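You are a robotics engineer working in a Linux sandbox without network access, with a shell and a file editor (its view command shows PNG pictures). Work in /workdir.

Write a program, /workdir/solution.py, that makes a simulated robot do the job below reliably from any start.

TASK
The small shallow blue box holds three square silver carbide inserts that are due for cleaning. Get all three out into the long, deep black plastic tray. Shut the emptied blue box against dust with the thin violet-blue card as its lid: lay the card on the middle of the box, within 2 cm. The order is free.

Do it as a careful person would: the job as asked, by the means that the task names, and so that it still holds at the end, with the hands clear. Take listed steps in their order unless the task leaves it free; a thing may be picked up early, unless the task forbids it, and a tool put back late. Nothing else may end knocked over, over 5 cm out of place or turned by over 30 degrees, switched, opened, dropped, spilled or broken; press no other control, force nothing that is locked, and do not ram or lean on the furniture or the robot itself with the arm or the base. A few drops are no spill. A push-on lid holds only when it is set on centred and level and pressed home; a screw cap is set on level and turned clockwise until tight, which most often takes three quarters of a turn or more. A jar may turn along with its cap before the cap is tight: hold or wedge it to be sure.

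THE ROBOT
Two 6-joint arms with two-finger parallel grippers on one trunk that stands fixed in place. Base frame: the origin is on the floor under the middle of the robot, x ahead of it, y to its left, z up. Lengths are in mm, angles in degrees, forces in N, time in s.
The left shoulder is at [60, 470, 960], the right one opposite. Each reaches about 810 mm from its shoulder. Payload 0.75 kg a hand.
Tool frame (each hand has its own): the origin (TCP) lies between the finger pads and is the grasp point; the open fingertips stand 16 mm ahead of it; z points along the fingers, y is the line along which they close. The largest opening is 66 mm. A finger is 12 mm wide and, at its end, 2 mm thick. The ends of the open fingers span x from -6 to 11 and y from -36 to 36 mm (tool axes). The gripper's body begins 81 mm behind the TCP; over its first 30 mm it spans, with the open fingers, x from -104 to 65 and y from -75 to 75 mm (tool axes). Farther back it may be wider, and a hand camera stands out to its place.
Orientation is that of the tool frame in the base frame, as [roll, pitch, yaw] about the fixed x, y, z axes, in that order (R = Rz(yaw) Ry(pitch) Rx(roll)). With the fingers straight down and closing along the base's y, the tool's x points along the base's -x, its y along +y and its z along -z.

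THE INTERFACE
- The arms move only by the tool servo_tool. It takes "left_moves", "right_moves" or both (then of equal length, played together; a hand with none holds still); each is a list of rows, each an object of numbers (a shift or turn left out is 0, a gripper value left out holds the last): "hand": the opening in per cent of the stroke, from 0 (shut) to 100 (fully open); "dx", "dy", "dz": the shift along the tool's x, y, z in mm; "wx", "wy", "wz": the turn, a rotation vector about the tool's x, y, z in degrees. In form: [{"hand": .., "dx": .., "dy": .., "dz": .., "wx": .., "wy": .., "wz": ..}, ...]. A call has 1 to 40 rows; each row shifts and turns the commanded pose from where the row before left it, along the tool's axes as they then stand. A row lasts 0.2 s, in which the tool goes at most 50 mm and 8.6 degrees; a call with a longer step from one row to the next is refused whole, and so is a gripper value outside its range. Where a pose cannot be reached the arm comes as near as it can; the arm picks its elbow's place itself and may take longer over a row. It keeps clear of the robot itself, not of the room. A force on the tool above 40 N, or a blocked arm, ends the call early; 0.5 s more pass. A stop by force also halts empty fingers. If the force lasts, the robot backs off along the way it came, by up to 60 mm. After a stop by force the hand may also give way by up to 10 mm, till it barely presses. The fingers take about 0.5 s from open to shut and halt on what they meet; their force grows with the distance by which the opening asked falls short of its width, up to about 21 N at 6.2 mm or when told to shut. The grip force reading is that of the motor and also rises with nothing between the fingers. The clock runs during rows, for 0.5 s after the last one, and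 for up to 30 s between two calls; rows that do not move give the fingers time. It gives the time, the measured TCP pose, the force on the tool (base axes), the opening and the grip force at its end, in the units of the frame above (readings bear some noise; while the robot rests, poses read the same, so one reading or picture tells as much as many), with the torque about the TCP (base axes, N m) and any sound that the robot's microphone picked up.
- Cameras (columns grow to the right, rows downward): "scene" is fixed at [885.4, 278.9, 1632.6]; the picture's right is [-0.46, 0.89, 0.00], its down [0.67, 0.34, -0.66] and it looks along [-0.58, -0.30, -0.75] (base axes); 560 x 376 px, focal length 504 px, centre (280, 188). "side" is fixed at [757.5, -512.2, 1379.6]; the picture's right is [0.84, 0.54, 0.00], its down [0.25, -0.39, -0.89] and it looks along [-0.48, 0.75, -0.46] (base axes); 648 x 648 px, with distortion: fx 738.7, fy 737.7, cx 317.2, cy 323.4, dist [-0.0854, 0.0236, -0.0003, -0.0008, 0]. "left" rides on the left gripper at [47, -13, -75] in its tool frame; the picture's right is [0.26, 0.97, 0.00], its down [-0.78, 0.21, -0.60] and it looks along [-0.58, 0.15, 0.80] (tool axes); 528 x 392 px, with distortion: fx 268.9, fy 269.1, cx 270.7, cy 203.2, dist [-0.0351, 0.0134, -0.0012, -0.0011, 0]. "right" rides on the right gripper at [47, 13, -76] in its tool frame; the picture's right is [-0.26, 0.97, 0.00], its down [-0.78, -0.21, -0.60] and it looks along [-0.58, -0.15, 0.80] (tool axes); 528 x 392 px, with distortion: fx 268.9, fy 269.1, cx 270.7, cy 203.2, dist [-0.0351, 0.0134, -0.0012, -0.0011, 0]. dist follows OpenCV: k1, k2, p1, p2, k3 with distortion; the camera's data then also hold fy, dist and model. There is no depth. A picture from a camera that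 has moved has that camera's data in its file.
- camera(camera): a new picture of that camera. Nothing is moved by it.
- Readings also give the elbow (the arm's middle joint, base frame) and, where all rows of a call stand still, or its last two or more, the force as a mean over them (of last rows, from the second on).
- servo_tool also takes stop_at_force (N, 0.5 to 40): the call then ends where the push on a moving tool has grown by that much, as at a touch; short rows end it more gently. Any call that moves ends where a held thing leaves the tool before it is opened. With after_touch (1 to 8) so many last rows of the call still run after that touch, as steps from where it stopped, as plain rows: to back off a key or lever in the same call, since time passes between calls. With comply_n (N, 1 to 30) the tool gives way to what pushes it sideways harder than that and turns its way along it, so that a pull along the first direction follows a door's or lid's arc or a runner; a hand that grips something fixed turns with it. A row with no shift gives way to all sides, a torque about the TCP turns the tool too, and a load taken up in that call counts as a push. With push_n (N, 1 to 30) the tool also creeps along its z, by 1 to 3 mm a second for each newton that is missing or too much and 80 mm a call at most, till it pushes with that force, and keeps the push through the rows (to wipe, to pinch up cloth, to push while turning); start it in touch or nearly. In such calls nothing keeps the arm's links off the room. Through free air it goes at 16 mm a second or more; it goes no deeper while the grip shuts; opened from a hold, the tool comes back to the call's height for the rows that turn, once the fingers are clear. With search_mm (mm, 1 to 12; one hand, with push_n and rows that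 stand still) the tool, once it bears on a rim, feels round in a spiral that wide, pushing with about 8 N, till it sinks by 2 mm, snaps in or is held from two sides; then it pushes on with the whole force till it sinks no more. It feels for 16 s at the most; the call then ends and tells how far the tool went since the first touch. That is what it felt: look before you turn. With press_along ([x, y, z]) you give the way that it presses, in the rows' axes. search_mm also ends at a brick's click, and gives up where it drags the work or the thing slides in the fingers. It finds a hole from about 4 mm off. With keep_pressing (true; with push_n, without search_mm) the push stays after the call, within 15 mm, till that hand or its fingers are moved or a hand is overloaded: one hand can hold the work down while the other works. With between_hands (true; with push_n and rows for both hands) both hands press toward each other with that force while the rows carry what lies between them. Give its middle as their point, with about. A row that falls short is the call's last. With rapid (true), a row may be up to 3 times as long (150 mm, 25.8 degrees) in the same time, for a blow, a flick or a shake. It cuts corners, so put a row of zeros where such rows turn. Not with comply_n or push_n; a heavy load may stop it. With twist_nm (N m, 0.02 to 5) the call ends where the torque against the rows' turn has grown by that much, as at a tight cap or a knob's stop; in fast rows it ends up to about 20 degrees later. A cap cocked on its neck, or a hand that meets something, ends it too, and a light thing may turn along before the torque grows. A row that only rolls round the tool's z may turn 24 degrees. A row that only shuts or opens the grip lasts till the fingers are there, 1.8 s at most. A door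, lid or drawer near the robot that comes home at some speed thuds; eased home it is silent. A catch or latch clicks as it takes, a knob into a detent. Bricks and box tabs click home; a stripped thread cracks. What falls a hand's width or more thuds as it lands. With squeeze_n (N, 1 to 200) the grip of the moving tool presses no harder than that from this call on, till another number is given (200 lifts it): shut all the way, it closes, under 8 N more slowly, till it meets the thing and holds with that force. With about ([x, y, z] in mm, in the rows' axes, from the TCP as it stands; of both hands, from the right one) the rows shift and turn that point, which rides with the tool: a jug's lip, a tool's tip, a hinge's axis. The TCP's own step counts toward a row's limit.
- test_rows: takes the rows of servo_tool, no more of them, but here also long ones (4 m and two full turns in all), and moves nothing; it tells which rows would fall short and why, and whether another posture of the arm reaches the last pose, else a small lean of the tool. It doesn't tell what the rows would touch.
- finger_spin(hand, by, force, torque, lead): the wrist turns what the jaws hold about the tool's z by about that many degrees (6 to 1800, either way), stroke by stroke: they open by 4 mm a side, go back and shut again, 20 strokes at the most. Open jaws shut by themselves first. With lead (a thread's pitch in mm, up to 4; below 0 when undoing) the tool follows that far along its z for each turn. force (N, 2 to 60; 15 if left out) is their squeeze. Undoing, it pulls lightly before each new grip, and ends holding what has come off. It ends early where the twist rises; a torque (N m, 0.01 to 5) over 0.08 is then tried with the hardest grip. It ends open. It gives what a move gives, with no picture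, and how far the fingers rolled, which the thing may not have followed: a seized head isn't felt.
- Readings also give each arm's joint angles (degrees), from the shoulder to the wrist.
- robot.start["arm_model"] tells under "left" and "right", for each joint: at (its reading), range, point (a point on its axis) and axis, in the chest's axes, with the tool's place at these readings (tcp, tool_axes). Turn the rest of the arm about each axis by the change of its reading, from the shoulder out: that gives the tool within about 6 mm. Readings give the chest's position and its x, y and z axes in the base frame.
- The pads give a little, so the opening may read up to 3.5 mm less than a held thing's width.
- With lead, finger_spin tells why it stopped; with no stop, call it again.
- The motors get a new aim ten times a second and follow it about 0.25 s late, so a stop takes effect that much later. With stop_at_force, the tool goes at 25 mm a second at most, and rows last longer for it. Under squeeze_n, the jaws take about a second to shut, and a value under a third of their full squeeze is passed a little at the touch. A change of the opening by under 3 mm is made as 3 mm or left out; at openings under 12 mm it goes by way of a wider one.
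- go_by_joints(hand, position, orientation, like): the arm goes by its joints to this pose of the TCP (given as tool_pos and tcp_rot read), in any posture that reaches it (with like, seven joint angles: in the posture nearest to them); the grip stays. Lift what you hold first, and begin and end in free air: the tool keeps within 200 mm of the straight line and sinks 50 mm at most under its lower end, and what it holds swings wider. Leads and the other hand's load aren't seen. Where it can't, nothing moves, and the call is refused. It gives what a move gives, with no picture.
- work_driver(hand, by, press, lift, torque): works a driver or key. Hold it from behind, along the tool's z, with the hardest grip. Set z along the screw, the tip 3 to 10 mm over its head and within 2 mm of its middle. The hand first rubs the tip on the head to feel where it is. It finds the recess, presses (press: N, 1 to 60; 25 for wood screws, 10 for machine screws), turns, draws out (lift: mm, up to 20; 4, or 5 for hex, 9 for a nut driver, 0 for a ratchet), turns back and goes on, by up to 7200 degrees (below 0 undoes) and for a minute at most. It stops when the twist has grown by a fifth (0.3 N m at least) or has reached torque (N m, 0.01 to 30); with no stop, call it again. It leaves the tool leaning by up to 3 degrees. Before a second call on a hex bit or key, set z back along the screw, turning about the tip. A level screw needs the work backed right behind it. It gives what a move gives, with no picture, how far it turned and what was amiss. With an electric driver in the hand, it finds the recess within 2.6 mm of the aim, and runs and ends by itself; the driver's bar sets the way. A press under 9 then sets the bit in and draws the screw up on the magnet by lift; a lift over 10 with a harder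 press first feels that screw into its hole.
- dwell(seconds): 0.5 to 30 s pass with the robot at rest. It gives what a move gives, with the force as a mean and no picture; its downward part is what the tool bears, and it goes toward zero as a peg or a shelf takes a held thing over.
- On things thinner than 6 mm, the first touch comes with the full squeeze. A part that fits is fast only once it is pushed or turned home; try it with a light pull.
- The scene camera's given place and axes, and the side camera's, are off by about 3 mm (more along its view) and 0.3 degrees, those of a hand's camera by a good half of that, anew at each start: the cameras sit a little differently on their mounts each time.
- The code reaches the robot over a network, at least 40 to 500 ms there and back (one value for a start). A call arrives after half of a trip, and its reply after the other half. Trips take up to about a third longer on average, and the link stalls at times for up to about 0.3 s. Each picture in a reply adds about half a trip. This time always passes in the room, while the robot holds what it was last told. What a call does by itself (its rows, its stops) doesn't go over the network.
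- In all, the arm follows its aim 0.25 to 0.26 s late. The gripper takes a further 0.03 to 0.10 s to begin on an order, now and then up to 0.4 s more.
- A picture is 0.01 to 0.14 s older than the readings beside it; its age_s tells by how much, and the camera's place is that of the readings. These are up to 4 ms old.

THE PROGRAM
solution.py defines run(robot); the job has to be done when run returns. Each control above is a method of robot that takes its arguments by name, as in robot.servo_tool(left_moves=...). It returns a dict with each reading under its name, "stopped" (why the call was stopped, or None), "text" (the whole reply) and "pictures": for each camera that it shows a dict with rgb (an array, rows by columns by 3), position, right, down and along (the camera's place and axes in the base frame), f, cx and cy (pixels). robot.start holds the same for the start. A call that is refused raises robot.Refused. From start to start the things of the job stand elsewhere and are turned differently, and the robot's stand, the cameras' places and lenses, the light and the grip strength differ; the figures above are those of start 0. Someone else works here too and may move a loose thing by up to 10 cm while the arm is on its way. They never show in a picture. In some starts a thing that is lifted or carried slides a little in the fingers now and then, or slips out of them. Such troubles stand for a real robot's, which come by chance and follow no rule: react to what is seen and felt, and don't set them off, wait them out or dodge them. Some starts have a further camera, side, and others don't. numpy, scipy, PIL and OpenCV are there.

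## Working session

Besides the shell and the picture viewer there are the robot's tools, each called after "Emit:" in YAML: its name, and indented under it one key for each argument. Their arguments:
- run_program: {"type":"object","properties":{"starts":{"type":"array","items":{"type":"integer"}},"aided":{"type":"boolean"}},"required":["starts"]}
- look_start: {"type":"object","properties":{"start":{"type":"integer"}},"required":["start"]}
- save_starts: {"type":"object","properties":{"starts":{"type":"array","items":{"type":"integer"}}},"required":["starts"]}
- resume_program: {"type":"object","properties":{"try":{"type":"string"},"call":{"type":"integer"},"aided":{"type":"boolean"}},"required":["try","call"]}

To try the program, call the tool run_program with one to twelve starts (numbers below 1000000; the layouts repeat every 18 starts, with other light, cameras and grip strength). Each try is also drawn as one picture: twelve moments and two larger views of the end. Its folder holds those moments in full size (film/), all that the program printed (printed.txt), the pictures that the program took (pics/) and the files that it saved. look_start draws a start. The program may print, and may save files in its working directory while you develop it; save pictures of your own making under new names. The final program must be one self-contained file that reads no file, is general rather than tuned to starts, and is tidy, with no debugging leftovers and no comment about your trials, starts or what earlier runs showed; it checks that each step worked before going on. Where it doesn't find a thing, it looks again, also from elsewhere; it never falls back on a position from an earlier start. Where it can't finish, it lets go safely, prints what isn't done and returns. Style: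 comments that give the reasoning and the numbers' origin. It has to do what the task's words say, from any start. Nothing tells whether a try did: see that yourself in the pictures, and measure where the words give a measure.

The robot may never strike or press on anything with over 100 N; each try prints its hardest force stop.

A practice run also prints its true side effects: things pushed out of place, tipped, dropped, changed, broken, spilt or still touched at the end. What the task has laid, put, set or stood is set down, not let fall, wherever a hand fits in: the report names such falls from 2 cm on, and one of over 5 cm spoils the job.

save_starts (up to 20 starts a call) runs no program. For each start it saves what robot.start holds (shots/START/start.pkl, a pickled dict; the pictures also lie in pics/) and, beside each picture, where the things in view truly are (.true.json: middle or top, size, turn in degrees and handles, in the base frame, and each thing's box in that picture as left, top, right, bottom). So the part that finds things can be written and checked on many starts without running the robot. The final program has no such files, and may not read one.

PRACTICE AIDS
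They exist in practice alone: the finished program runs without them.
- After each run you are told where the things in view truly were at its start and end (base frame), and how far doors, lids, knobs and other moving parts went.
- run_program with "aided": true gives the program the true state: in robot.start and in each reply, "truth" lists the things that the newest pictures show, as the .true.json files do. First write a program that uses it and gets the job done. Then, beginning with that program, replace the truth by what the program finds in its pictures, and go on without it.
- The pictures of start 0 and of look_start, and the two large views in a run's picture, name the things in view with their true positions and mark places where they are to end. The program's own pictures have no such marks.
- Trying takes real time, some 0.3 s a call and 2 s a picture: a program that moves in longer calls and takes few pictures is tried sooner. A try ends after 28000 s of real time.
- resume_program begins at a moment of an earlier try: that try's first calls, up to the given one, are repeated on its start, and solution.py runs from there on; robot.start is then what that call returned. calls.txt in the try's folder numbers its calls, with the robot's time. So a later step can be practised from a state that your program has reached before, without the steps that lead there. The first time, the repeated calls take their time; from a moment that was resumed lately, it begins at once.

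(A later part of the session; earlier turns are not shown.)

```bash
cd /workdir && cat src/c_finger.py src/d_arm.py
```

```text
# ---------------------------------------------------------------- the gripper

# Three edges of a fingertip that the hand camera sees against the work, triangulated from its
# pictures at several openings. Tool frame, with y counted outward from half the opening.
TIP_EDGES = np.array([[[7.8, 0.0, 16.0], [-2.0, 0.0, 16.0]],
                      [[-2.0, 0.0, 16.0], [-12.8, 3.0, -14.0]],
                      [[13.8, 15.2, -14.0], [7.8, 2.05, 16.0]]])
# The finger's corners at its tip, its knee and its root, in the same frame.
FINGER = np.array([[[7.8, 0, 16], [-2, 0, 16], [-2, 2, 16], [7.8, 2, 16]],
                   [[17, 4, -28], [-18, 4, -28], [-18, 21, -28], [17, 21, -28]],
                   [[27, 4, -52], [-27, 4, -52], [-27, 27, -52], [27, 27, -52]]], float)
# The finger's slide and the rail behind it, which fill the lower corners of the hand camera's pictures.
SLIDE = np.array([[22, 45, -45], [-90, 20, -60], [-90, 120, -60], [0, 120, -45]], float)

# The middle between the two fingertips' ends: the point by which the hand is steered.
TIP = np.array([2.9, 0.0, 16.0])
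TIP_HALF_WIDTH = 4.9
STROKE = 66.0
# The gripper's rail, its middle, the camera and the housing opposite, within the given envelope
# (x from -104 to 65, y within 75): x from, x to, half width, z of the underside.
BODY_PARTS = ((-25, 25, 75, -78), (-30, 30, 50, -78), (40, 65, 25, -70), (-104, -30, 22, -81))
# Points round these parts, at their undersides and 15 and 30 mm farther back.
BODY = np.vstack([np.linspace(a, b, 2 + int(np.abs(np.subtract(a, b)).max() / 6)) + (z - back) * UP - TIP
                  for (low, high, half, z), back in product(BODY_PARTS, (0, 15, 30))
                  for a, b in pairwise([(low, half, 0), (high, half, 0), (high, -half, 0), (low, -half, 0), (low, half, 0)])])


def on_finger(points, opening, side):
    """Tool-frame places of finger points, for the finger on the tool's +y (side 1) or -y (side -1)."""
    return (points + [0, opening / 2, 0]) * [1, side, 1]


@cache
def finger_points(opening):
    """Points on the fingers' surface, from TIP along the tool's axes, close enough to check clearances."""
    rings = [FINGER[0] + share * (FINGER[1] - FINGER[0]) for share in (0, 0.05, 0.15, 0.27, 0.4, 0.6, 0.8)]
    rings += [FINGER[1] + share * (FINGER[2] - FINGER[1]) for share in (0, 0.25, 0.5, 0.75, 1)]
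    rings += [FINGER[2] - [0, 0, back] for back in (8, 16)]
    rings = np.array(rings)
    finger = np.vstack([rings, (rings + np.roll(rings, 1, axis=1)) / 2]).reshape(-1, 3)
    return np.vstack([on_finger(finger, opening, -1), on_finger(finger, opening, 1)]) - TIP


def tip_edge_points(opening):
    """Points along the tip edges of both fingers, each with a second one a little farther along."""
    shares = np.linspace(0.12, 0.88, 10)[:, None]
    points, ahead = [], []
    for side in (-1, 1):
        for a, b in on_finger(TIP_EDGES, opening, side):
            points.append(a + shares * (b - a))
            ahead.append(points[-1] + 0.01 * side * (b - a))
    return np.vstack(points), np.vstack(ahead)


def calibrate(view, opening):
    """Shift and turn a view, given in the tool frame, till the fingertips lie on their edges.

    Returns the share of edge points that fit, on the finger where it is lower.
    """
    image = -view.smooth.max(2)
    points, ahead = tip_edge_points(opening)
    normals = -edge_normals(view, points, ahead)
    # The mount is known to about 2 mm, which is 6 px: first find the best shift within 15 px.
    shifts = level_grid(np.zeros(3), 15, 1).reshape(-1, 1, 3)[..., :2]
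    pixels = view.project(points) + shifts
    fall = sample(image, pixels - 2 * normals) - sample(image, pixels + 2 * normals)
    shift = shifts[np.clip(fall, -50, 50).sum(1).argmax()]
    moved = lambda x, p: (p - view.position - x[:3]) @ turn(x[3:]) + view.position
    x = np.zeros(6)
    for reach in (6, 3, 2):
        edges, height = find_edges(image, view.project(moved(x, points)) + shift, normals, reach)
        use, shift = height > 15, 0
        if use.sum() < 20:
            return 0.0
        x, error = fit_edges(lambda v: view.project(moved(v, points[use])), np.zeros(6),
                             np.array([4, 4, 4, 0.2, 0.2, 0.2]), x, edges[use], normals[use])
    view.position, view.axes = view.position + x[:3], turn(x[3:]) @ view.axes
    use[use] = error < 0.7
    return use.reshape(2, -1).mean(1).min()


# ---------------------------------------------------------------- the arms

class Pose:
    """The place of TIP, the heading of the tool's x, and a level rotation vector that tilts the hand."""

    def __init__(self, tip, yaw, tilt=(0, 0, 0)):
        self.tip, self.yaw, self.tilt = np.array(tip, float), float(yaw), np.array(tilt, float)
        self.axes = turn(self.tilt) @ np.column_stack([heading(yaw), heading(yaw - 90), -UP])

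    @classmethod
    def of(cls, tip, axes):
        axis = np.cross(-UP, axes[:, 2])
        tilt = unit(axis) * np.degrees(np.arccos(np.clip(-axes[2, 2], -1, 1)))
        x = turn(-tilt) @ axes[:, 0]
        return cls(tip, np.degrees(np.arctan2(x[1], x[0])), tilt)

    def shifted(self, by):
        return Pose(self.tip + by, self.yaw, self.tilt)

    def at_height(self, z):
        return self.shifted(UP * (z - self.tip[2]))

    def toward(self, other, share, swing):
        """The pose this share of the way to another, with a turn by `swing` in all."""
        return Pose(self.tip + share * (other.tip - self.tip), self.yaw + share * swing,
                    self.tilt + share * (other.tilt - self.tilt))

    def distance(self, other):
        return np.linalg.norm((self.tip - other.tip)[:2])

    def to_base(self, points):
        return self.tip + points @ self.axes.T


class Chain:
    """Kinematics of one arm's six turning joints, from the robot's own arm model."""

    def __init__(self, start, side):
        model = start["arm_model"][side]
        chest, frame = np.array(start["chest position"]), np.array(start["chest axes"])
        self.used = [i for i, (low, high) in enumerate(model["range"]) if high > low]
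        self.rest = np.array(model["at"])[self.used]
        self.range = np.array(model["range"])[self.used]
        self.points = np.array(model["point"])[self.used] @ frame + chest
        self.hinges = np.array(model["axis"])[self.used] @ frame
        self.tcp = np.array(model["tcp"]) @ frame + chest
        self.axes = Rotation.from_matrix((np.array(model["tool_axes"]) @ frame).T).as_matrix()
        shoulder, elbow, wrist = self.points[[1, 2, 4]]
        self.shoulder, self.hand_length = shoulder, np.linalg.norm(self.tcp - wrist)
        self.stretch = np.linalg.norm(elbow - shoulder) + np.linalg.norm(wrist - elbow)

    def forward(self, joints):
        """The TCP's place and axes, and each joint's point and axis."""
        rotation, shift, points, hinges = np.eye(3), np.zeros(3), [], []
        for point, hinge, angle in zip(self.points, self.hinges, joints - self.rest):
            points.append(rotation @ point + shift)
            hinges.append(rotation @ hinge)
            step = turn(hinge * angle)
            shift, rotation = shift + rotation @ (point - step @ point), rotation @ step
        return rotation @ self.tcp + shift, rotation @ self.axes, np.array(points), np.array(hinges)

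    def inverse(self, tcp, axes, near):
        """Joint angles for a pose, found by damped Newton steps from a posture near it."""
        joints = np.array(near, float)
        for _ in range(50):
            place, rotation, points, hinges = self.forward(joints)
            error = np.r_[tcp - place, turn_of(axes @ rotation.T)]
            if np.abs(error).max() < 0.005:
                break
            slope = np.vstack([np.radians(np.cross(hinges, place - points)).T, hinges.T])
            step = np.linalg.solve(slope.T @ slope + 1e-3 * np.eye(6), slope.T @ error)
            joints += step * min(1.0, 15 / max(np.abs(step).max(), 1e-9))
        return joints


class Arm:
    """One arm, steered in joint space so that each joint's friction can be made up for."""

    # Friction holds a joint short of its aim. These are the leads that it needs going down and going
    # up, measured with slow sweeps; each free move improves them, within 0.6 degrees.
    LEADS = np.array([(-0.12, -1.9, -0.35, -0.05, -0.25, -0.25), (0.15, 0.4, 0.25, 0.15, 0.25, 0.15)])
    # Errors that shift the fingertips by under 0.4 mm aren't worth a new aim.
    SMALL = np.array([0.04, 0.08, 0.06, 0.12, 0.1, 0.3])
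    SHOULDER = np.eye(6)[1]
    # The straighter the elbow, the more of the joints' friction shows as force; under 40 degrees that
    # alone can pass the 40 N that stop a move. This much spare reach keeps it bent by 45.
    EASY = 30.0

    def __init__(self, robot, side):
        self.robot, self.side = robot, side
        self.sign = 1 if side == "left" else -1
        self.chain = Chain(robot.start, side)
        self.lead = self.LEADS.copy()
        self.skew = np.eye(3)       # turns the read orientation into the true one
        self.levelled = False
        self.mounts = []            # (weight, place, axes) of the camera in the tool frame
        self.covered = None         # the pixels that the fingers covered in its last picture
        self.read(robot.start)
        self.aim = self.joints.copy()

    def read(self, reply):
        self.angles = reply[self.side + "_joint angles"]
        self.tcp = np.array(reply[self.side + "_tool_pos"], float)
        self.axes = Rotation.from_euler("xyz", reply[self.side + "_tcp_rot"], degrees=True).as_matrix()
        self.opening = reply[self.side + "_opening"]
        self.joints = self.chain.inverse(self.tcp, self.axes, np.array(self.angles)[self.chain.used])

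    def pose(self):
        axes = self.skew @ self.axes
        return Pose.of(self.tcp + axes @ TIP, axes)

    # -- what the arm can reach

    def bearing(self, point):
        return np.degrees(np.arctan2(*(point - self.chain.shoulder)[1::-1]))

    def twist(self, pose):
        """About the angle that the last joint needs: 0 with the tool's x toward the shoulder."""
        return wrap(pose.yaw - 180 - self.bearing(pose.tip), 360)

    def swing(self, start, goal):
        """The turn from one pose to another by way of the last joint's middle, which keeps it off its stops."""
        return self.twist(goal) - self.twist(start) + self.bearing(goal.tip) - self.bearing(start.tip)

    def spare(self, pose):
        """How much farther the wrist could go with the elbow still bent by 26 degrees."""
        wrist = pose.tip - pose.axes @ TIP - self.chain.hand_length * self.skew.T @ pose.axes[:, 2]
        return self.chain.stretch * np.cos(np.radians(13)) - np.linalg.norm(wrist - self.chain.shoulder)

    def joints_for(self, pose, near):
        return self.chain.inverse(pose.tip - pose.axes @ TIP, self.skew.T @ pose.axes, near)

    def reaches(self, pose):
        if self.spare(pose) < 0:
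            return False
        # Start from a half-bent arm that points at the pose.
        joints = self.joints_for(pose, np.array([-self.bearing(pose.tip), 35, 65, 0, 80, self.twist(pose)]))
        return np.all((joints > self.chain.range[:, 0] + 4) & (joints < self.chain.range[:, 1] - 4))

    def leaned(self, pose, spare):
        """The pose, with the fingers pointing outward as much as is needed to reach it with this much to spare."""
        outward = heading(self.bearing(pose.tip) - 90)
        for extra in range(50):
            tried = Pose(pose.tip, pose.yaw, pose.tilt + extra * outward)
            if self.spare(tried) >= spare:
                return tried
        raise Trouble("the %s arm can't reach (%.0f, %.0f, %.0f)" % (self.side, *pose.tip))

    def vantage(self, point, height):
        """A pose from which the camera sees a point, and 60 mm round it, just ahead of the fingertips.

        The camera goes on the side away from the shoulder, where leaning the hand for more reach
        turns its view down onto the work. 20 degrees are kept from the last joint's stop.
        """
        bearing = self.bearing(point)
        yaw = -self.sign * max(90, 20 - self.sign * bearing)
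        for lean in range(0, 45, 3):
            pose = Pose(point, yaw, lean * heading(bearing - 90))
            pose = pose.shifted(pose.axes[:, 2] * height / pose.axes[2, 2] + 22 * heading(yaw))
            if self.spare(pose) > self.EASY:
                break
        return pose

    # -- moving

    def send(self, aims, rest, opening=None, **options):
        """Play joint aims as rows of servo_tool, then stand still for `rest` rows."""
        rows = []
        tcp, axes = self.chain.forward(self.aim)[:2]
        for aim in aims:
            next_tcp, next_axes = self.chain.forward(aim)[:2]
            rotation = turn_of(axes.T @ next_axes)
            # A change of lead can make a step longer than a row may be (50 mm, 8.6 degrees).
            parts = int(max(np.linalg.norm(next_tcp - tcp) / 48, np.linalg.norm(rotation) / 8.4)) + 1
            for part in range(parts):
                shift = (axes @ turn(rotation * part / parts)).T @ (next_tcp - tcp) / parts
                rows.append(dict(zip(("dx", "dy", "dz", "wx", "wy", "wz"), map(float, np.r_[shift, rotation / parts]))))
            tcp, axes, self.aim = next_tcp, next_axes, aim
        rows += [{"dx": 0.0} for _ in range(rest)]
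        if opening is not None:
            rows[0]["hand"] = float(np.clip(100 * opening / STROKE, 0, 100))
        for first in range(0, len(rows), 40):
            try:
                reply = self.robot.servo_tool(**{self.side + "_moves": rows[first:first + 40]}, **options)
                self.read(reply)
                reason = reply["stopped"]
            except self.robot.Refused as refusal:
                reason = str(refusal)
            if reason:
                self.rebase()
                raise Trouble("a move didn't finish: " + reason)

    def rebase(self):
        """Rows count from the commanded pose, which a stop leaves unknown: command one outright."""
        tcp, axes = self.tcp + 5 * UP, self.axes
        try:
            reply = self.robot.go_by_joints(hand=self.side, position=tcp.tolist(), like=list(self.angles),
                                            orientation=Rotation.from_matrix(axes).as_euler("xyz", degrees=True).tolist())
        except self.robot.Refused:
            self.aim = self.joints.copy()
            return
        self.read(reply)
        self.aim = self.joints.copy() if reply["stopped"] else self.chain.inverse(tcp, axes, self.joints)

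    def drive(self, pose, speed, opening=None, free=True):
        """One straight move, at `speed` mm/s."""
        start = self.pose()
        swing = self.swing(start, pose)
        count = 1 + int(max(np.linalg.norm(pose.tip - start.tip) / (0.2 * speed),
                            (abs(swing) + np.linalg.norm(pose.tilt - start.tilt)) / 7))
        spare = np.clip(min(self.spare(start), self.spare(pose)) - 1, 0, self.EASY)
        wanted, aim, aims = self.joints, self.aim, []
        expected, way = self.joints.copy(), np.zeros(6, int)
        for share in np.arange(1, count + 1) / count:
            wanted = self.joints_for(self.leaned(start.toward(pose, share, swing), spare), wanted)
            moves = np.abs(wanted - expected) > self.SMALL
            way[moves] = np.sign(wanted - expected)[moves]
            expected[moves] = wanted[moves]
            aim = np.where(moves, wanted + np.where(way > 0, self.lead[1], self.lead[0]), aim)
            aims.append(aim)
        self.send(aims, 2, opening)
        # Friction explains no lag of 2 degrees beyond the leads: then the robot has changed its commanded pose.
        if np.any(np.abs(self.aim - self.joints - self.LEADS.mean(0)) > 2 + np.ptp(self.LEADS, axis=0) / 2):
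            dbg('   DESYNC', self.aim - self.joints)  # DEV
            self.rebase()
        elif free:
            for joint in np.flatnonzero(way):
                self.lead[int(way[joint] > 0), joint] += 0.5 * (expected[joint] - self.joints[joint])
            self.lead = np.clip(self.lead, self.LEADS - 0.6, self.LEADS + 0.6)

    def go(self, pose, within=5.0, speed=150.0, opening=None):
        """Move through free air till the readings put the tip this near the pose (twice that in height)."""
        for _ in range(5):
            self.drive(pose, speed, opening)
            if np.linalg.norm((self.pose().tip - pose.tip) * [1, 1, 0.5]) < within:
                break

    def grip(self, opening, **options):
        self.send([], 4, opening, **options)

    def ease(self):
        """Take the load off the tip after a touch; friction keeps the shoulder where it is."""
        self.send([self.aim + min(self.joints[1] + 0.3 - self.aim[1], 0) * self.SHOULDER], 2)

    def lower(self, floor, depth):
        """Let the tip down from just above `floor` till it bears lightly, or is `depth` below that.

        The force reading is mostly friction, so the touch is told from the tip's staying behind.
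        Only the shoulder turns: the other joints stay put, and with them the tip's place. Going
        down it mostly lags under 0.6 degrees, so 0.9 without the tip sinking is a touch of a few
        newtons. Stretched out it can stick for 1 degree: a touch well above the floor must bear more.
        """
        level, shoulder = self.pose().tip[2], self.joints[1]
        per_mm = np.degrees(1 / np.linalg.norm((self.tcp - self.chain.shoulder)[:2]))
        # Where no touch is wanted (a depth below 0), the first step stops short and the others are finer.
        stride = 2.0 if depth > 0 else 0.8
        step = shoulder + 0.2 + per_mm * max(level - floor + 3 * min(depth, 0), 0) - self.aim[1]
        for _ in range(25):
            self.send([self.aim + step * self.SHOULDER], 2)
            step, z = stride * per_mm, self.pose().tip[2]
            dbg('      lower z-floor %.1f' % (z - floor), self.pose().tip[:2], 'lag %.2f %.2f' % (self.aim[1] - shoulder, self.aim[1] - self.joints[1]))  # DEV
            if z < floor - depth:
                break
            if z < level - 0.7:
                level, shoulder = z, self.joints[1]
            elif self.aim[1] - shoulder > (0.9 if z < floor + 2.5 else 1.7):
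                return True
        return False

    # -- the hand camera

    def look(self, empty=True):
        """A picture from the hand camera, placed by the calibrated mount and the known skew."""
        view = View(self.robot.camera(camera=self.side)["pictures"][self.side])
        view.position, view.axes = self.axes.T @ (view.position - self.tcp), self.axes.T @ view.axes
        if empty and self.opening > 18:
            share = calibrate(view, self.opening)
            if share > 0.5:
                # A wide opening measures the camera's distance best.
                self.mounts.append(((share * self.opening) ** 2, view.position, view.axes))
        if self.mounts:
            weights, places, axes = zip(*self.mounts)
            view.position = np.average(places, 0, weights)
            view.axes = Rotation.from_matrix(axes).mean(weights).as_matrix()
        for side in (-1, 1):
            finger = on_finger(FINGER, self.opening, side)
            view.hide(np.vstack(finger[:2]), 1)
            view.hide(np.vstack([*finger[1:], on_finger(SLIDE, self.opening, side)]), 2)
        self.covered = view.hidden.copy()
        axes = self.skew @ self.axes
        view.position, view.axes = self.tcp + axes @ view.position, axes @ view.axes
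        return view

    def level_by(self, view, thing):
        """Fit a thing in this arm's view, and take from a good fit the hand's true tilt.

        The readings are up to 6 degrees off at first; later that changes by about a degree with the posture.
        """
        spread = 0.7 if self.levelled else 4.0
        fitted, correction = refine(view, thing, self.tcp, height=8.0, tilt=spread)
        dbg('    fit', fitted, '%.2f/%.2f' % (thing.score, fitted.score), turn_of(correction @ self.skew))  # DEV
        if fitted.score < GOOD_FIT or np.linalg.norm(turn_of(correction)) > 3 + 2 * spread:
            return Thing(thing.kind, thing.foot, thing.yaw)
        self.skew, self.levelled = correction @ self.skew, True
        view.position, view.axes = self.tcp + correction @ (view.position - self.tcp), correction @ view.axes
        return fitted

    def hide_in(self, view):
        """Mark this arm, as a row of 80 mm cubes and the gripper's hull, as covering part of a fixed camera's picture."""
        points = self.chain.forward(self.joints)[2]
        cube = 40 * np.array(np.meshgrid(*[(-1, 1)] * 3)).reshape(3, -1).T
        for a, b in zip(points[[0, 2, 4]], points[[2, 4, 5]]):
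            for centre in np.linspace(a, b, 10):
                view.hide(centre + cube, 1)
        view.hide(self.pose().to_base(np.vstack([finger_points(self.opening), BODY, BODY - 40 * UP])), 3)
```

```bash
cd /workdir && cat src/e_plan.py; sed -n 1,330p src/f_job.py
```

```text
# ---------------------------------------------------------------- planning

# Room that the gripper should keep from each thing: its measuring error and the arm's, together.
MARGIN = {TRAY: 6.0, BOX: 3.0, CARD: 3.0, INSERT: 3.5}
LEANS = range(-35, 36, 5)
# The least distance between the middles of two inserts in the tray: half a width and half a diagonal.
APART = 18.0


class Hold:
    """How the hand stands to a thing, its fingertips down on the level of the thing's underside.

    It is turned from the thing's length, leaned about the closing line (so that both fingers still
    reach the floor), rolled about the tool's x, shifted along the tool's x and y, and perhaps raised.
    """

    def __init__(self, opening, turned, lean, roll=0.0, shift=(0.0, 0.0), cost=0.0, raised=0.0):
        self.opening, self.turned, self.lean, self.roll, self.shift = opening, turned, lean, roll, shift
        self.raised, self.cost = raised, cost + 0.003 * lean ** 2
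        self.shortfall, self.blocker = 0.0, None

    def pose(self, thing):
        yaw = thing.yaw + self.turned
        x, y = heading(yaw), heading(yaw - 90)
        rise = TIP_HALF_WIDTH * abs(np.sin(np.radians(self.lean))) + self.opening / 2 * abs(np.sin(np.radians(self.roll)))
        return Pose(thing.foot + self.shift[0] * x + self.shift[1] * y + (rise + self.raised) * UP, yaw, self.lean * y + self.roll * x)

    def __repr__(self):  # DEV
        return 'hold(op %g turn %g lean %g roll %g shift %s up %g cost %.1f short %.1f %s)' % (self.opening, self.turned, self.lean, self.roll, np.round(self.shift, 1), self.raised, self.cost, self.shortfall, self.blocker and self.blocker.kind.name)  # DEV


def clearance(pose, points, thing, walls_only=False):
    """Least distance from a thing to points that ride with the hand; below 0, how deep they are in it.

    Fingers that reach into the box or the tray must stay within its walls. The gripper's body may
    stand out over them, and there only the walls themselves count.
    """
    points = pose.to_base(points)
    beside = thing.outside(points)
    if thing.kind in (BOX, TRAY) and thing.outside(pose.tip) < 0:
        beside = np.maximum(beside, -beside - WALL) if walls_only else -beside - WALL
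        if walls_only:
            # A wall could slip between the points, which are 6 mm apart: one so near it has to be above it.
            beside[beside < 3] = -np.inf
    above = points[:, 2] - thing.foot[2] - thing.kind.height
    return np.where((beside > 0) & (above > 0), np.hypot(beside, above), np.maximum(beside, above)).min()


def best_hold(arm, thing, holds, obstacles):
    """The cheapest hold that the arm reaches, missing room costing the most. None if it reaches none."""
    best, twist = None, arm.twist(arm.pose())
    for hold in sorted(holds, key=lambda hold: hold.cost):
        if best and hold.cost > best.cost:
            break
        pose = hold.pose(thing)
        # The hand comes down from above, where it is farther from the shoulder.
        spare = arm.spare(pose.shifted(50 * UP))
        # A nearly straight elbow is to be avoided, and a long turn of the wrist is a detour.
        hold.cost += 0.004 * max(arm.EASY - spare, 0) ** 2 + 0.01 * abs(arm.twist(pose) - twist)
        if spare < 0 or (best and hold.cost > best.cost):
            continue
        for other in obstacles:
            missing = MARGIN[other.kind] - clearance(pose, finger_points(hold.opening), other)
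            if other.kind is TRAY:
                # The body passes over the rim, where a sideways error costs only about half as much room.
                missing = max(missing, MARGIN[TRAY] / 2 - clearance(pose, BODY, other, walls_only=True))
            hold.cost += max(missing, 0) + 0.4 * max(missing, 0) ** 2
            if missing > hold.shortfall:
                hold.shortfall, hold.blocker = missing, other
        if (not best or hold.cost < best.cost) and arm.reaches(pose):
            best = hold
    return best


def insert_holds():
    """Ways to pinch an insert: by two sides, with 4 mm beside each finger. A tight spot may call for 2.5, or for its corners."""
    for gap, turned, lean, roll, shift in product((4, 2.5), np.arange(0, 360, 22.5), LEANS, (0, 3, -3), (0, 2, -2, 4, -4)):
        span = INSERT.width * np.abs(heading(turned)).sum()
        cost = 0.12 * shift ** 2 + 0.6 * (4 - gap) + 0.3 * abs(roll) + 0.5 * (span - INSERT.width)
        # A leaned finger bears with its lower corner, about 1 mm from its middle for each 7 degrees.
        yield Hold(round(span + 2 * gap), turned, lean, roll, (shift + lean / 7, 0), cost)


def drop_holds(taken, here, lean_now):
    """Ways to reach the tray's floor, not far from `here` and clear of the `taken` places along it.

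    For more reach the hand may also roll, about where it passes the rim. Where it doesn't fit in
    even so, it stops 8 mm above the floor.
    """
    rolls = (0, 7, -7, 14, -14, 20, -20)
    for along, turned, lean, roll, side, raised in product(range(-95, 96, 5), (0, 180), LEANS, rolls, (0, 5, -5), (0, 8)):
        gap = min((abs(along - place) for place in taken), default=np.inf)
        if gap > APART:
            shift = (along if turned == 0 else -along, side - (TRAY.height - WALL) * np.tan(np.radians(roll)))
            # At the lean at which it was taken, the insert lands flat.
            cost = 0.008 * abs(along - here) + 0.05 * abs(side) + 0.04 * abs(lean - lean_now) + 0.008 * roll ** 2
            yield Hold(INSERT.width + 7, turned, lean, roll, shift, cost + 0.02 * max(32 - gap, 0) ** 2 + 0.7 * raised, raised)


def card_holds(lean, along):
    """The card is too long for the jaws, so it is taken across its width, at best at its middle."""
    return [Hold(64, turned, lean, shift=(along + lean / 10, 0), cost=0.002 * along ** 2) for turned in (0, 180)]


def low_route(arm, start, goal, points, tray):
    """Poses that carry these points (tool axes) from start to goal at low height, round the tray.

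    None if no way with one corner keeps clear.
    """
    def room(a, b):
        swing = arm.swing(a, b)
        shares = np.linspace(0, 1, 2 + int((a.distance(b) + abs(swing)) / 15))
        return min(clearance(a.toward(b, share, swing), points, tray) for share in shares)

    needed = min(12.0, room(start, start) - 1, room(goal, goal) - 1)
    middle = (start.tip + goal.tip) / 2
    corners = [Pose(tip, goal.yaw, goal.tilt) for tip in level_grid(middle, 120, 15).reshape(-1, 3)]
    corners.sort(key=lambda corner: corner.distance(start) + corner.distance(goal))
    return next(([corner, goal] for corner in corners if min(room(start, corner), room(corner, goal)) >= needed), None)


# ---------------------------------------------------------------- the job

INSERTS = 3
# The middle and the reach of the part of the bench that the arms can work on. The height is a first
# guess only: the hand camera measures it, and the fingers feel for it.
BENCH, BENCH_REACH = np.array([450.0, 0.0, 880.0]), 380.0
# The fingertips cross the bench this high: the tray is 69 mm tall and nothing near it over 76.
TRAVEL = 92.0
# Things are lifted this high, 15 mm over the box's rim.
LIFT = BOX.height + 15
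# A firm hold on a few grams of carbide; the card is squeezed no harder than its weight needs.
SQUEEZE = {INSERT: 12.0, CARD: 8.0}
# How much wider than its width a held thing may read: an insert's diagonal; for the card, less than the box.
ASKEW = {INSERT: 7.0, CARD: 3.5}
# The task allows the card 20 mm from the box's middle; 8 are left for the measuring error. So near
# the middle, its centre of mass is within the walls that carry it, and it can only lie flat.
LID_WITHIN = 12.0
# The box may be slid this far in all to make room: nothing may end 50 mm out of place.
BOX_PLAY = 40.0


class Job:
    def __init__(self, robot):
        self.robot = robot
        self.arms = [Arm(robot, "left"), Arm(robot, "right")]
        self.arm = None         # the arm at work; the places below are as its camera sees them
        self.things = {}        # box, tray and card by their kinds
        self.tray_seen_by = None    # the arm whose camera last measured the tray
        self.card_home = None   # where the card last lay free on the bench
        self.box_slid = 0.0     # how far the box has been slid
        self.in_box = INSERTS   # how many inserts were last seen in the box
        self.in_tray = []       # inserts seen in the tray, in the tray's own axes
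        self.spots = []         # how far along the tray inserts were set down
        self.held = None        # the thing in the fingers, at the place from which it was taken
        self.hold = None        # and how it was taken

    box = property(lambda self: self.things[BOX])
    tray = property(lambda self: self.things[TRAY])
    card = property(lambda self: self.things[CARD])
    bench = property(lambda self: self.box.foot[2] if BOX in self.things else BENCH[2])

    # -- arms

    def rise(self):
        """Straight up to the travelling height."""
        pose = self.arm.pose()
        if pose.tip[2] < self.bench + TRAVEL - 10:
            self.arm.go(pose.at_height(self.bench + TRAVEL), 8, 80)

    def park(self):
        """Both hands high beside their own shoulders, clear of the work and of the fixed cameras' view."""
        if self.arm:
            self.rise()
        for arm in self.arms:
            pose = Pose(arm.chain.shoulder + [200, -90 * arm.sign, 160], 180)
            if arm.pose().distance(pose) > 30:
                arm.go(pose, 20, 200, STROKE)

    def arm_for(self, *things):
        """The arm whose shoulder is nearest to all of these things; the one at work may be 20 mm farther."""
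        def way(arm, thing):
            # Either end of the tray will do.
            ends = (-70, 70) if thing.kind is TRAY else (0,)
            return min(np.linalg.norm(thing.to_base([end, 0, 0]) - arm.chain.shoulder) for end in ends)

        return min(self.arms, key=lambda arm: max(way(arm, thing) for thing in things) - 20 * (arm is self.arm))

    def use(self, arm):
        if arm is not self.arm:
            self.park()
            self.arm = arm

    def look_from(self, point, height=100.0):
        """Take the open, empty hand over a point and look at it."""
        self.rise()
        self.arm.go(self.arm.vantage(np.r_[point[:2], self.bench], height), opening=STROKE)
        return self.arm.look()

    # -- finding things

    def fixed_views(self):
        views = []
        for name in ("scene", "side"):
            if name in self.robot.start["pictures"]:
                views.append(View(self.robot.camera(camera=name)["pictures"][name]))
                for arm in self.arms:
                    arm.hide_in(views[-1])
        return views

    def survey(self, *kinds, doubted=None):
        """Find things to about a centimetre with the fixed cameras or, where these fail or are doubted, with the hands'."""
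        self.park()
        views = self.fixed_views()
        for kind in kinds:
            thing = locate(views, Thing(kind, BENCH, 0), BENCH_REACH)
            dbg('survey', thing, round(thing.score, 2))  # DEV
            if thing.score < (0.45 if kind is TRAY else 0.2) or kind is doubted:
                thing = self.search(kind, thing)
            known = self.things.get(kind, thing)
            # A thing that is about where it was keeps its finer measurement.
            if kind not in self.things or kind is doubted or not thing.agrees_with(known):
                self.things[kind] = thing.turned_like(known)
                if kind is TRAY:
                    self.tray_seen_by = None

    def search(self, kind, hint):
        """Look for a thing from high over the bench, first where a hint of it showed."""
        points = [hint.foot] if hint.score > 0.05 else []
        points += [BENCH + [x, y, 0] for y in (200, 50, -100, -250) for x in (-100, 70)]
        working = self.arm
        try:
            for point in points:
                self.use(self.arms[int(point[1] < 0)])
                thing = locate([self.look_from(point, 180)], Thing(kind, point, 0), 200)
                dbg('search', thing, round(thing.score, 2))  # DEV
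                if thing.score > 0.45:
                    return thing
            raise Trouble("the %s is nowhere to be seen" % kind.name)
        finally:
            self.park()
            self.arm = working

    def gap_to_box(self, card):
        """Level distance from the card's outline to the box's; below 0, how far it reaches over it."""
        return self.box.outside(card.to_base(CARD.rim)).min()

    def over_box(self, card):
        return self.gap_to_box(card) < 0

    def measure(self, view, kind, reach, swing=90):
        """Measure the box or the card in a hand view, near where it was. True if it is there."""
        for other in (TRAY, CARD):
            if other is not kind:
                view.hide(self.things[other].corners(), 2)
        rough = locate([view], self.things[kind], reach, swing)
        if rough.score < 0.03:
            return False
        if kind is CARD and self.gap_to_box(rough) < 10:
            # At the box the card may lie aslant, so there it can't serve to level the hand.
            fitted, _ = refine(view, rough, rough.foot, height=12.0, tilt=2.0, ground=BOX)
            dbg('    at box', fitted, '%.2f/%.2f' % (rough.score, fitted.score), turn_of(_))  # DEV
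        else:
            fitted = self.arm.level_by(view, rough)
        if fitted.score < GOOD_FIT:
            return False
        self.things[kind] = fitted.turned_like(self.things[kind])
        return True

    def visit(self, kind):
        """Measure the box or the card from right above it, wherever it has got to. Returns the view."""
        for attempt in range(4):
            before = self.things[kind]
            view = self.look_from(before.foot)
            if not self.measure(view, kind, 130):
                # The tray and the card may be what hides it.
                self.survey(*dict.fromkeys((TRAY, CARD, kind)), doubted=kind if attempt == 2 else None)
            elif self.things[kind].distance(before) < 25:
                return view
        raise Trouble("the hand camera can't make out the %s" % kind.name)

    def measure_tray(self, view):
        """Measure the tray in a view from above it. True if it is about where it was."""
        fitted = fit_tray(view, self.tray.at_height(self.bench), self.arm.tcp)
        dbg('    tray', fitted, '%.2f' % fitted.score, 'wrong %.2f' % contradicted(view, fitted))  # DEV
        if fitted.score < 0.5 or contradicted(view, fitted) > 0.15:
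            return False
        self.things[TRAY], self.tray_seen_by = fitted, self.arm
        return True

    def inserts_in_tray(self, view):
        """Add the inserts that a view shows in the tray to the known ones; returns those in view."""
        found = sure(find_inserts(view, self.tray, self.tray.foot + WALL * UP, TRAY.length / 2))
        places, unmatched = [self.tray.to_own(insert.foot) for insert in found], self.in_tray
        for place in places:
            # From one view to the next a place may differ by over 10 mm; none must be counted twice.
            unmatched = sorted(unmatched, key=lambda old: np.linalg.norm(old - place))
            if unmatched and np.linalg.norm(unmatched[0] - place) < APART + 4:
                unmatched.pop(0)
        self.in_tray = places + unmatched
        dbg('    in tray', found, len(self.in_tray))  # DEV
        return found

    def visit_tray(self, along=None):
        """Measure the tray from above a point this far along it; by default, the point nearest to the box."""
        for attempt in range(4):
            where = np.clip(self.tray.to_own(self.box.foot)[0], -60, 60) if along is None else along
            view = self.look_from(self.tray.to_base([where, 0, 0]), 130 + 15 * attempt)
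            if self.measure_tray(view):
                return self.inserts_in_tray(view)
            self.survey(TRAY, doubted=TRAY if attempt == 2 else None)
        raise Trouble("the hand camera can't make out the tray")

    def count_in_tray(self):
        """Count the inserts in the tray anew: over where they were set and, while any is missing, from end to end."""
        self.in_tray = []
        for along in [np.mean(self.spots or [0]), 70, -70]:
            if self.missing():
                self.visit_tray(along)

    def missing(self):
        return self.in_box + len(self.in_tray) < INSERTS

    # -- taking and setting down

    def take(self, thing, hold, see, depth=4.0):
        """Pinch a thing by its edges and lift it; `see` measures it anew at each stage.

        The fingertips go down till they bear on the thing's floor, or are `depth` below it.
        """
        dbg('take', thing, hold, 'FLIPPED' * thing.flipped)  # DEV
        flipped = thing.flipped
        self.rise()
        self.arm.go(hold.pose(thing).at_height(self.bench + TRAVEL))
        # At 30 mm the tip is above the box's walls; at 7 it is above inserts and card.
        for height, within in ((30, 2.0), (7, 1.2)):
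            for _ in range(3):
                self.arm.go(hold.pose(thing).shifted(height * UP), within, 70, hold.opening)
                thing = see(thing)
                dbg('  hover', height, 'err', self.arm.pose().tip - hold.pose(thing).tip)  # DEV
                if self.arm.pose().distance(hold.pose(thing)) < 1.5 * within:
                    break
        self.arm.lower(hold.pose(thing).tip[2], depth)
        pose = hold.pose(see(thing))
        off = (self.arm.pose().tip - pose.tip) @ Pose(pose.tip, pose.yaw).axes
        dbg('  down: off', off, 'tilt', self.arm.pose().tilt - pose.tilt)  # DEV
        if abs(off[1]) > (hold.opening - thing.kind.width) / 2 + 0.5 or abs(off[0]) > 0.3 * thing.kind.length:
            raise Trouble("the fingers came down beside the %s" % thing.kind.name)
        self.pinch(thing.kind, flipped)
        self.held, self.hold = thing, hold
        dbg('  grip', self.arm.opening)  # DEV
        self.check_hold()
        self.arm.go(self.arm.pose().at_height(self.bench + LIFT), 5, 40)
        self.check_hold()

    def pinch(self, kind, flipped):
        if flipped:
            # Upside down, an insert offers only its bevels, which squeeze it out of a firm grip.
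            # The pads get a bite on them by snapping shut, and keep it under a light squeeze.
            self.arm.grip(0, squeeze_n=200)
        self.arm.grip(0, squeeze_n=SQUEEZE[kind] / (2 if flipped else 1))
        if self.arm.opening > kind.width + 1:
            # Friction under the fingertips can stall so light a squeeze.
            dbg('  STALL', self.arm.opening)  # DEV
            self.arm.ease()
            self.arm.grip(0)

    def holding(self):
        """The pads give, so a held thing reads up to 3.5 mm under its width."""
        return self.held is not None and -4.5 < self.arm.opening - self.held.kind.width < ASKEW[self.held.kind]

    def check_hold(self):
        if not self.holding():
            raise Trouble("the %s isn't in the fingers" % self.held.kind.name)

    def let_go(self):
        """Open by 3.5 mm beside each finger, and rise."""
        self.arm.grip(max(self.arm.opening, self.held.kind.width) + 7)
        self.held = None
        self.arm.go(self.arm.pose().shifted(20 * UP), 5, 40)
        self.rise()

    def set_down(self, floor):
        """Lower the held thing till it bears, within 8 mm of the expected height, and let go."""
        if not self.arm.lower(floor, 8):
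            raise Trouble("found nothing to set the %s on" % self.held.kind.name)
        self.arm.ease()
        self.check_hold()
        self.let_go()

    def make_room(self, thing, blocker, distance, see, obstacles):
        """Slide a thing away from what is in the gripper's way, with the fingertips resting on it."""
        if thing.kind is BOX:
            distance = min(distance, BOX_PLAY - self.box_slid)
        outward = unit(np.array([np.subtract(*blocker.outside(thing.foot + [step, -step])) for step in np.eye(3)]))
        away = outward * (1 if blocker.outside(thing.foot) > 0 else -1)
        top = UP * (WALL if thing.kind is BOX else thing.kind.height)
        sides = (0,) if thing.kind is INSERT else (0, 14, -14)
        holds = [Hold(0, turned, lean, shift=(0, side), cost=0.05 * abs(side))
                 for turned, lean, side in product((0, 90, 180, 270), LEANS, sides)]
        hold = best_hold(self.arm, thing.shifted(top), holds, obstacles)
        dbg('make room', thing, blocker, away * distance, hold)  # DEV
        if hold is None or hold.shortfall > 4 or distance < 3:
            raise Trouble("no room for the fingers at the %s" % thing.kind.name)
        self.rise()
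        self.arm.go(hold.pose(thing).at_height(self.bench + TRAVEL), opening=hold.opening)
        self.arm.go(hold.pose(thing).shifted(top + 28 * UP), 3, 70)
        thing = see(thing)
        self.arm.go(hold.pose(thing).shifted(top + 7 * UP), 2, 70)
        self.arm.lower(hold.pose(thing).tip[2] + top[2], 4)
        self.box_slid += distance * (thing.kind is BOX)
        # Aiming 5 mm too deep keeps a few newtons on the tips. A leaning card sinks as it slides.
        sink = 5 + max(thing.foot[2] - self.bench, 0) / 2
        self.arm.drive(self.arm.pose().shifted(away * distance - sink * UP), 20, free=False)
        self.arm.go(self.arm.pose().shifted(25 * UP), 5, 40)

    def see_flat(self, thing):
        """The box or the card measured anew from close by."""
        if not self.measure(self.arm.look(), thing.kind, 12, 6):
            raise Trouble("the %s is no longer under the hand" % thing.kind.name)
        return self.things[thing.kind]

    # -- the inserts

    def inserts_on(self, view, ground, middle, reach):
        """The inserts round a middle in the box or, with ground None, on the bench."""
        if ground is BOX:
            return find_inserts(view, self.box, np.r_[middle[:2], self.bench + WALL], reach)
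        # One may lie right against the box or the tray. So box and card are left out by their colours,
        # and of the tray only what is at least 6 mm within its outline.
        view.hidden = self.arm.covered.copy()
        view.hidden[cv2.dilate(np.maximum(view.evidence(BOX), view.evidence(CARD)), np.ones((5, 5))) > 0] = 1
        view.hide(self.tray.to_base(TRAY.hull * [1 - 12 / TRAY.length, 1 - 12 / TRAY.width, 1]), 0)
        return find_inserts(view, None, np.r_[middle[:2], self.bench], reach)

    def inserts_in_box(self):
        """Look into the box. Each arm has its own errors, so the tray beside it must be measured by the same arm."""
        view = self.visit(BOX)
        if self.tray_seen_by is not self.arm:
            self.visit_tray()
            view = self.visit(BOX)
        # Whatever isn't blue in the box is an insert.
        found = self.inserts_on(view, BOX, self.box.foot, BOX.length / 2)
        self.in_box = len(found)
        return found

    def strays(self):
        """Look for an insert that has slipped onto the bench, round the box and the tray."""
        self.visit_tray()
```

```bash
cd /workdir && sed -n 330,660p src/f_job.py; cat dev/wrap.py
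```

```text
        self.visit_tray()
        for x, y in ((0, 0), (-90, 0), (90, 0), (0, 90), (0, -90), (-90, 90), (90, 90), (-90, -90), (90, -90)):
            point = self.box.to_base([x, y, 0])
            for insert in sure(self.inserts_on(self.look_from(point, 120), None, point, 90)):
                # The room round it is judged best from one and the same picture.
                view = self.look_from(insert.foot)
                self.measure_tray(view)
                self.measure(view, BOX, 15, 6)
                found = self.inserts_on(view, None, insert.foot, 30)
                found = sure(found) or [other for other in found if other.distance(insert) < 10][:1]
                if found:
                    return found
        return []

    def take_insert(self, inserts, ground):
        """Take whichever of the inserts has the most room round it."""
        plans = []
        for insert in inserts:
            obstacles = [other for other in inserts if other is not insert] + list(self.things.values())
            hold = best_hold(self.arm, insert, insert_holds(), obstacles)
            if hold:
                plans.append((hold, insert, obstacles))
        if not plans:
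            raise Trouble("no insert is within reach")
        hold, insert, obstacles = min(plans, key=lambda plan: plan[0].cost)

        def see(before):
            view, place = self.arm.look(), self.box.to_own(before.foot)
            box_shows = self.measure(view, BOX, 12, 6)
            if ground is BOX and not box_shows:
                raise Trouble("the box is no longer under the hand")
            expected = Thing(INSERT, self.box.to_base(place), before.yaw)
            # A turn of the wrist can shift all by 10 mm, which the box tells only if it shows.
            near = [other for other in self.inserts_on(view, ground, expected.foot, 30)
                    if other.distance(expected) < (8 if box_shows else 14)]
            if near:
                return min(sure(near) or near, key=expected.distance).turned_like(expected)
            # On the bench, the box's wall or the hand's shadow may hide it: then the box tells its place.
            if ground is None and box_shows:
                return expected
            raise Trouble("the insert is no longer under the hand")

        if hold.shortfall <= (3 if ground is BOX else 1.5):
            self.take(insert, hold, see)
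        elif ground is BOX and hold.blocker.kind is TRAY:
            self.make_room(self.box, self.tray, hold.shortfall + 8, self.see_flat, obstacles + [insert])
        elif ground is None and self.box.outside(insert.foot) < 25:
            self.make_room(self.box, insert, hold.shortfall + 10, self.see_flat, obstacles + [insert])
        else:
            self.make_room(insert, hold.blocker, hold.shortfall + 6, see, obstacles)

    def over_free_spot(self):
        """Carry the held insert over a spot of the tray's floor that is seen to be free; returns the hold for it."""
        self.rise()
        for _ in range(4):
            taken = self.spots + [place[0] for place in self.in_tray]
            holds = drop_holds(taken, self.tray.to_own(self.arm.pose().tip)[0], self.hold.lean)
            hold = best_hold(self.arm, self.tray.shifted(WALL * UP), holds, [self.tray])
            dbg('drop', hold, hold and hold.pose(self.tray).tip)  # DEV
            if hold is None or hold.shortfall > MARGIN[TRAY]:
                raise Trouble("no free spot in the tray is within reach")
            self.arm.go(hold.pose(self.tray).at_height(self.bench + TRAVEL), 4, 100)
            self.check_hold()
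            view = self.arm.look(empty=False)
            view.hide(Thing(INSERT, self.arm.pose().tip, self.arm.pose().yaw).corners(), 12)
            # Where too little of the rim shows to measure it, it will do that all cameras see the tray in its place.
            if not self.measure_tray(view):
                seen = locate([view] + self.fixed_views(), self.tray, 140).turned_like(self.tray)
                dbg('    relocated', seen, round(seen.score, 2))  # DEV
                if seen.distance(self.tray) > ROUGH / 2 or not seen.agrees_with(self.tray):
                    self.things[TRAY], self.tray_seen_by = seen, None
                    continue
            spot = hold.pose(self.tray.shifted(WALL * UP))
            if all(np.linalg.norm((insert.foot - spot.tip)[:2]) > APART - 1 for insert in self.inserts_in_tray(view)):
                if self.arm.pose().distance(spot) < 15:
                    return hold
        raise Trouble("the tray isn't under the hand")

    def put_in_tray(self):
        """Set the held insert down on the tray's floor."""
        hold = self.over_free_spot()
        spot = hold.pose(self.tray.shifted(WALL * UP))
        self.spots.append(self.tray.to_own(spot.tip)[0])
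        # Centre the hand while it is still above the rim, and again halfway down.
        for height in (TRAVEL - 10 - hold.raised, 40, 10):
            if height < 50 or self.arm.pose().distance(spot) > 3:
                self.arm.go(spot.shifted(height * UP), 3, 70)
        self.check_hold()
        if hold.raised:
            self.arm.lower(spot.tip[2], 0)
            self.let_go()
        else:
            self.set_down(spot.tip[2])
        if not any(np.linalg.norm((insert.foot - spot.tip)[:2]) < 16 for insert in self.visit_tray(self.spots[-1])):
            raise Trouble("the insert doesn't show where it was set down")

    def move_an_insert(self):
        """Bring one more insert into the tray. True when there is none left to bring."""
        arm = self.arm_for(self.box, self.tray)
        if self.holding() and arm is not self.arm:
            self.put_back()
        if not self.holding():
            self.use(arm)
            inserts, ground = self.inserts_in_box(), BOX
            # One that has slipped may lie in the tray, where the next mustn't be set on it, or on the bench.
            if self.missing() or not inserts:
                self.count_in_tray()
            if self.missing() and not inserts:
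                inserts, ground = self.strays(), None
            if not inserts:
                return True
            self.take_insert(inserts, ground)
        if self.holding():
            self.put_in_tray()
        return False

    # -- the card

    def lid(self):
        """The card as it is to lie."""
        return Thing(CARD, self.box.foot + BOX.height * UP, self.box.yaw)

    def handover(self):
        """A place 15 mm off the box's end, where one arm can leave the card for the other."""
        side = np.sign(self.box.to_own(self.card_home.foot)[0])
        return Thing(CARD, self.box.to_base([side * ((BOX.length + CARD.length) / 2 + 15), 0, 0]), self.box.yaw)

    def laying_hold(self, goal, taking):
        """The hold for laying the card on a goal; it keeps the lean, so that the card arrives level."""
        holds = [Hold(CARD.width + 7, turned, taking.lean, shift=taking.shift) for turned in (0, 180)]
        return best_hold(self.arm, goal, holds, [self.tray])

    def plan_card(self, goal):
        """Holds for taking the card and for laying it on a goal; None if the arm doesn't reach both."""
        # On the box, the fingers can reach below the rim at an end of the card that stands out over it.
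        alongs = range(-40, 41, 10) if self.over_box(self.card) else (0,)
        box = self.box.at_height(self.card.foot[2] - (BOX.height / 2 if self.over_box(self.card) else 0))
        takings = (best_hold(self.arm, self.card, card_holds(lean, along), [self.tray, box])
                   for lean, along in product(LEANS, alongs))
        plans = [(taking, self.laying_hold(goal, taking)) for taking in takings if taking]
        return min(filter(all, plans), key=lambda plan: plan[0].cost + plan[1].cost, default=None)

    def card_pose(self, view, goal):
        """The hand's pose that puts the held card on a goal, by where the card now sits in the fingers."""
        now = self.arm.pose()
        level = turn(self.hold.lean * heading(now.yaw - 90) - now.tilt)
        view.position, view.axes = now.tip + level @ (view.position - now.tip), level @ view.axes
        guess = Thing(CARD, np.zeros(3), now.yaw)
        guess = guess.shifted(now.tip - Hold(0, 0, self.hold.lean, shift=self.hold.shift).pose(guess).tip)
        card, correction = refine(view, locate([view], guess, 20, 6), now.tip, height=3.0, tilt=6.0, reaches=(24, 12, 6, 3))
        dbg('    in hand', card, round(card.score, 2), 'vs', guess, turn_of(correction))  # DEV
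        if card.score < 0.5:
            card, correction = guess, np.eye(3)
        swing = turn(UP * wrap(goal.yaw - card.yaw, CARD.period))
        return Pose.of(goal.foot + swing @ (now.tip - card.foot), swing @ correction @ level @ now.axes)

    def carry_card(self, goal):
        """Carry the held card over a goal, low and round the tray so that a slip does no harm."""
        hold = self.laying_hold(goal, self.hold)
        if hold is None:
            raise Trouble("the card's place is out of reach")
        start, end = self.arm.pose(), hold.pose(goal)
        card = (self.held.corners() - self.hold.pose(self.held).tip) @ self.hold.pose(self.held).axes
        points = np.vstack([finger_points(self.arm.opening), BODY, card])
        low, high = self.bench + LIFT, self.bench + TRAVEL
        route = low_route(self.arm, start.at_height(low), end.at_height(low), points, self.tray)
        dbg('route', route and [pose.tip for pose in route], hold)  # DEV
        for pose in route or [start.at_height(high), end.at_height(high), end.at_height(low)]:
            self.arm.go(pose, 6, 80)
            self.things[CARD] = Thing(CARD, np.r_[pose.tip[:2], self.bench], pose.yaw)
            self.check_hold()

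    def check_box_below(self):
        """The held card hides a box that is right below it, so blue in any camera's view tells of a move."""
        views = [self.arm.look(empty=False)] + self.fixed_views()
        for view in views:
            view.hide(self.card.at_height(self.arm.pose().tip[2]).corners(), 2)
        box = locate(views, self.box, 130)
        dbg('    box below', box, round(box.score, 2))  # DEV
        if box.score > 0.12 and box.distance(self.box) > ROUGH:
            self.things[BOX] = box
            raise Trouble("the box has been moved")

    def lay_card(self, goal):
        """Lay the held card down on a goal that it is right above."""
        for gap in (14, 7):
            pose = self.card_pose(self.arm.look(empty=False), goal)
            self.arm.go(pose.shifted(gap * UP), 1.5, 50)
            dbg('  lid err', self.arm.pose().tip - pose.tip, pose.tilt)  # DEV
            self.check_hold()
        self.set_down(pose.tip[2])
        self.things[CARD] = goal

    def lid_sits(self, view):
        """Whether the card lies on the middle of the box: it is at the rim's height, and no blue shows far from it."""
        view.hide(self.card.corners(), 1)
        # The card hides the box's foot, so only the rim's level counts.
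        self.things[BOX] = locate([view], self.box, 40, 6, levels=(1,))
        dbg('lid', self.card, self.box, round(self.box.score, 2))  # DEV
        return (self.card.distance(self.box) < LID_WITHIN and abs(wrap(self.card.yaw - self.box.yaw, 180)) < 10
                and self.card.foot[2] > self.bench + BOX.height / 2)

    def move_card(self, goal):
        """Bring the card to a goal or, where the gripper has no room for that, first make room."""
        plan = self.plan_card(goal)
        if plan is None:
            goal = self.handover()
            plan = self.plan_card(goal)
        dbg('card plan', plan)  # DEV
        if plan is None:
            raise Trouble("the arm doesn't reach both the card and its place")
        taking, laying = plan
        shutting, obstacles = self.over_box(goal), [self.tray, self.box]
        if shutting and laying.shortfall > 2:
            return self.make_room(self.box, self.tray, laying.shortfall + 5, self.see_flat, obstacles)
        if self.over_box(self.card):
            self.card_home = goal
            # The box is wider than the card, so fingertips that come down at its walls must stop above the rim.
            self.take(self.card, taking, self.see_flat, depth=-3.5 if taking.shortfall > 1 else 2.0)
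        elif taking.shortfall > 2:
            return self.make_room(self.card, taking.blocker, taking.shortfall + 6, self.see_flat, obstacles)
        else:
            self.take(self.card, taking, self.see_flat)
        self.carry_card(goal)
        if shutting:
            self.check_box_below()
        self.lay_card(goal)

    def shut_box(self):
        """One more step toward the card's lying on the box. True when it is seen to lie there."""
        self.free_hand()
        self.use(self.arm_for(self.box, self.card))
        if not self.plan_card(self.lid()):
            self.use(self.arm_for(self.card))
        view = self.visit(CARD)
        if not self.over_box(self.card):
            if self.gap_to_box(self.card) > 10:
                self.card_home = self.card
            if self.inserts_in_box():
                raise Trouble("the box isn't empty")
            self.move_card(self.lid())
        elif self.lid_sits(view):
            return True
        elif self.box.outside(self.card.foot) > 0:
            # With its middle beyond the walls it leans on the box, and aslant it is safer slid off than lifted.
            self.make_room(self.card, self.box, 12 - self.gap_to_box(self.card), self.see_flat, [self.tray])
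        else:
            # The box can be measured only with the card off it again.
            self.move_card(self.card_home)
        return False

    # -- the whole

    def put_back(self):
        """Set the held thing down where it came from."""
        if self.held.kind is CARD:
            self.carry_card(self.card_home)
            return self.lay_card(self.card_home)
        pose = self.hold.pose(self.held)
        self.rise()
        for stage in (pose.at_height(self.bench + TRAVEL), pose.shifted(30 * UP), pose.shifted(8 * UP)):
            self.arm.go(stage, 3, 70)
        self.set_down(pose.tip[2])

    def repeat(self, step, most):
        """Run a step till it says that all is done. Each run looks afresh, so a trouble only costs a turn."""
        for _ in range(most):
            try:
                if self.held and not self.holding():
                    self.let_go()
                if step():
                    return True
            except Trouble as trouble:
                print("Trying again:", trouble)
                self.tray_seen_by = None
        return False

    def find_all(self):
        self.survey(TRAY, BOX, CARD)
        self.card_home = self.card
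        return True

    def free_hand(self):
        if self.holding():
            self.put_back()
        return True

    def withdraw(self):
        self.park()
        return True

    def do(self):
        """Returns what isn't done."""
        if not self.repeat(self.find_all, 2):
            return ["nothing is done: the box, the tray and the card weren't all found"]
        undone = []
        self.repeat(self.move_an_insert, 20)
        self.repeat(self.free_hand, 2)
        if self.in_box or len(self.in_tray) < INSERTS:
            undone.append("only %d of the %d inserts were seen in the tray" % (len(self.in_tray), INSERTS))
        if self.in_box or not self.repeat(self.shut_box, 14):
            undone.append("the box isn't seen to be shut with the card")
        self.repeat(self.free_hand, 2)
        if not self.repeat(self.withdraw, 3):
            undone.append("the hands aren't clear of the work")
        return undone


def run(robot):
    undone = Job(robot).do()
    for item in undone:
        print("Not done:", item)
    if not undone:
        print("The inserts lie in the tray and the card lies on the box.")


# ---- development wrapper
import pickle, traceback
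np.set_printoptions(suppress=True, linewidth=200, precision=1)
LOG = []
class Spy:
    def __init__(self, robot):
        self._r = robot; self.start = robot.start; self.Refused = robot.Refused; LOG.append(('start', None, robot.start))
    def __getattr__(self, name):
        f = getattr(self._r, name)
        def call(**k):
            r = f(**k)
            LOG.append(('servo', (k.get('left_moves') or k.get('right_moves'), k), r) if name == 'servo_tool' else (name, k.get('camera'), r))
            if r.get('stopped'): dbg('   STOPPED', len(LOG) - 1, r['stopped'])
            snd = [l for l in r['text'].split('\n') if 'sound' in l or 'heard' in l]
            if snd: print('   SOUND', len(LOG) - 1, snd)
            return r
        return call
import builtins
DBG = []
def dbg(*a): DBG.append('[%d] ' % (len(LOG) - 1) + ' '.join(map(str, a)))
def print(*a):
    dbg(*a); builtins.print('[%d]' % (len(LOG) - 1), ' '.join(map(str, a))[:110])
_run = run
def run(robot):
    try:
        _run(Spy(robot))
    finally:
        open('dbg.txt', 'w').write('\n'.join(DBG) + '\n')
        pickle.dump(LOG, open('log.pkl', 'wb'))
```

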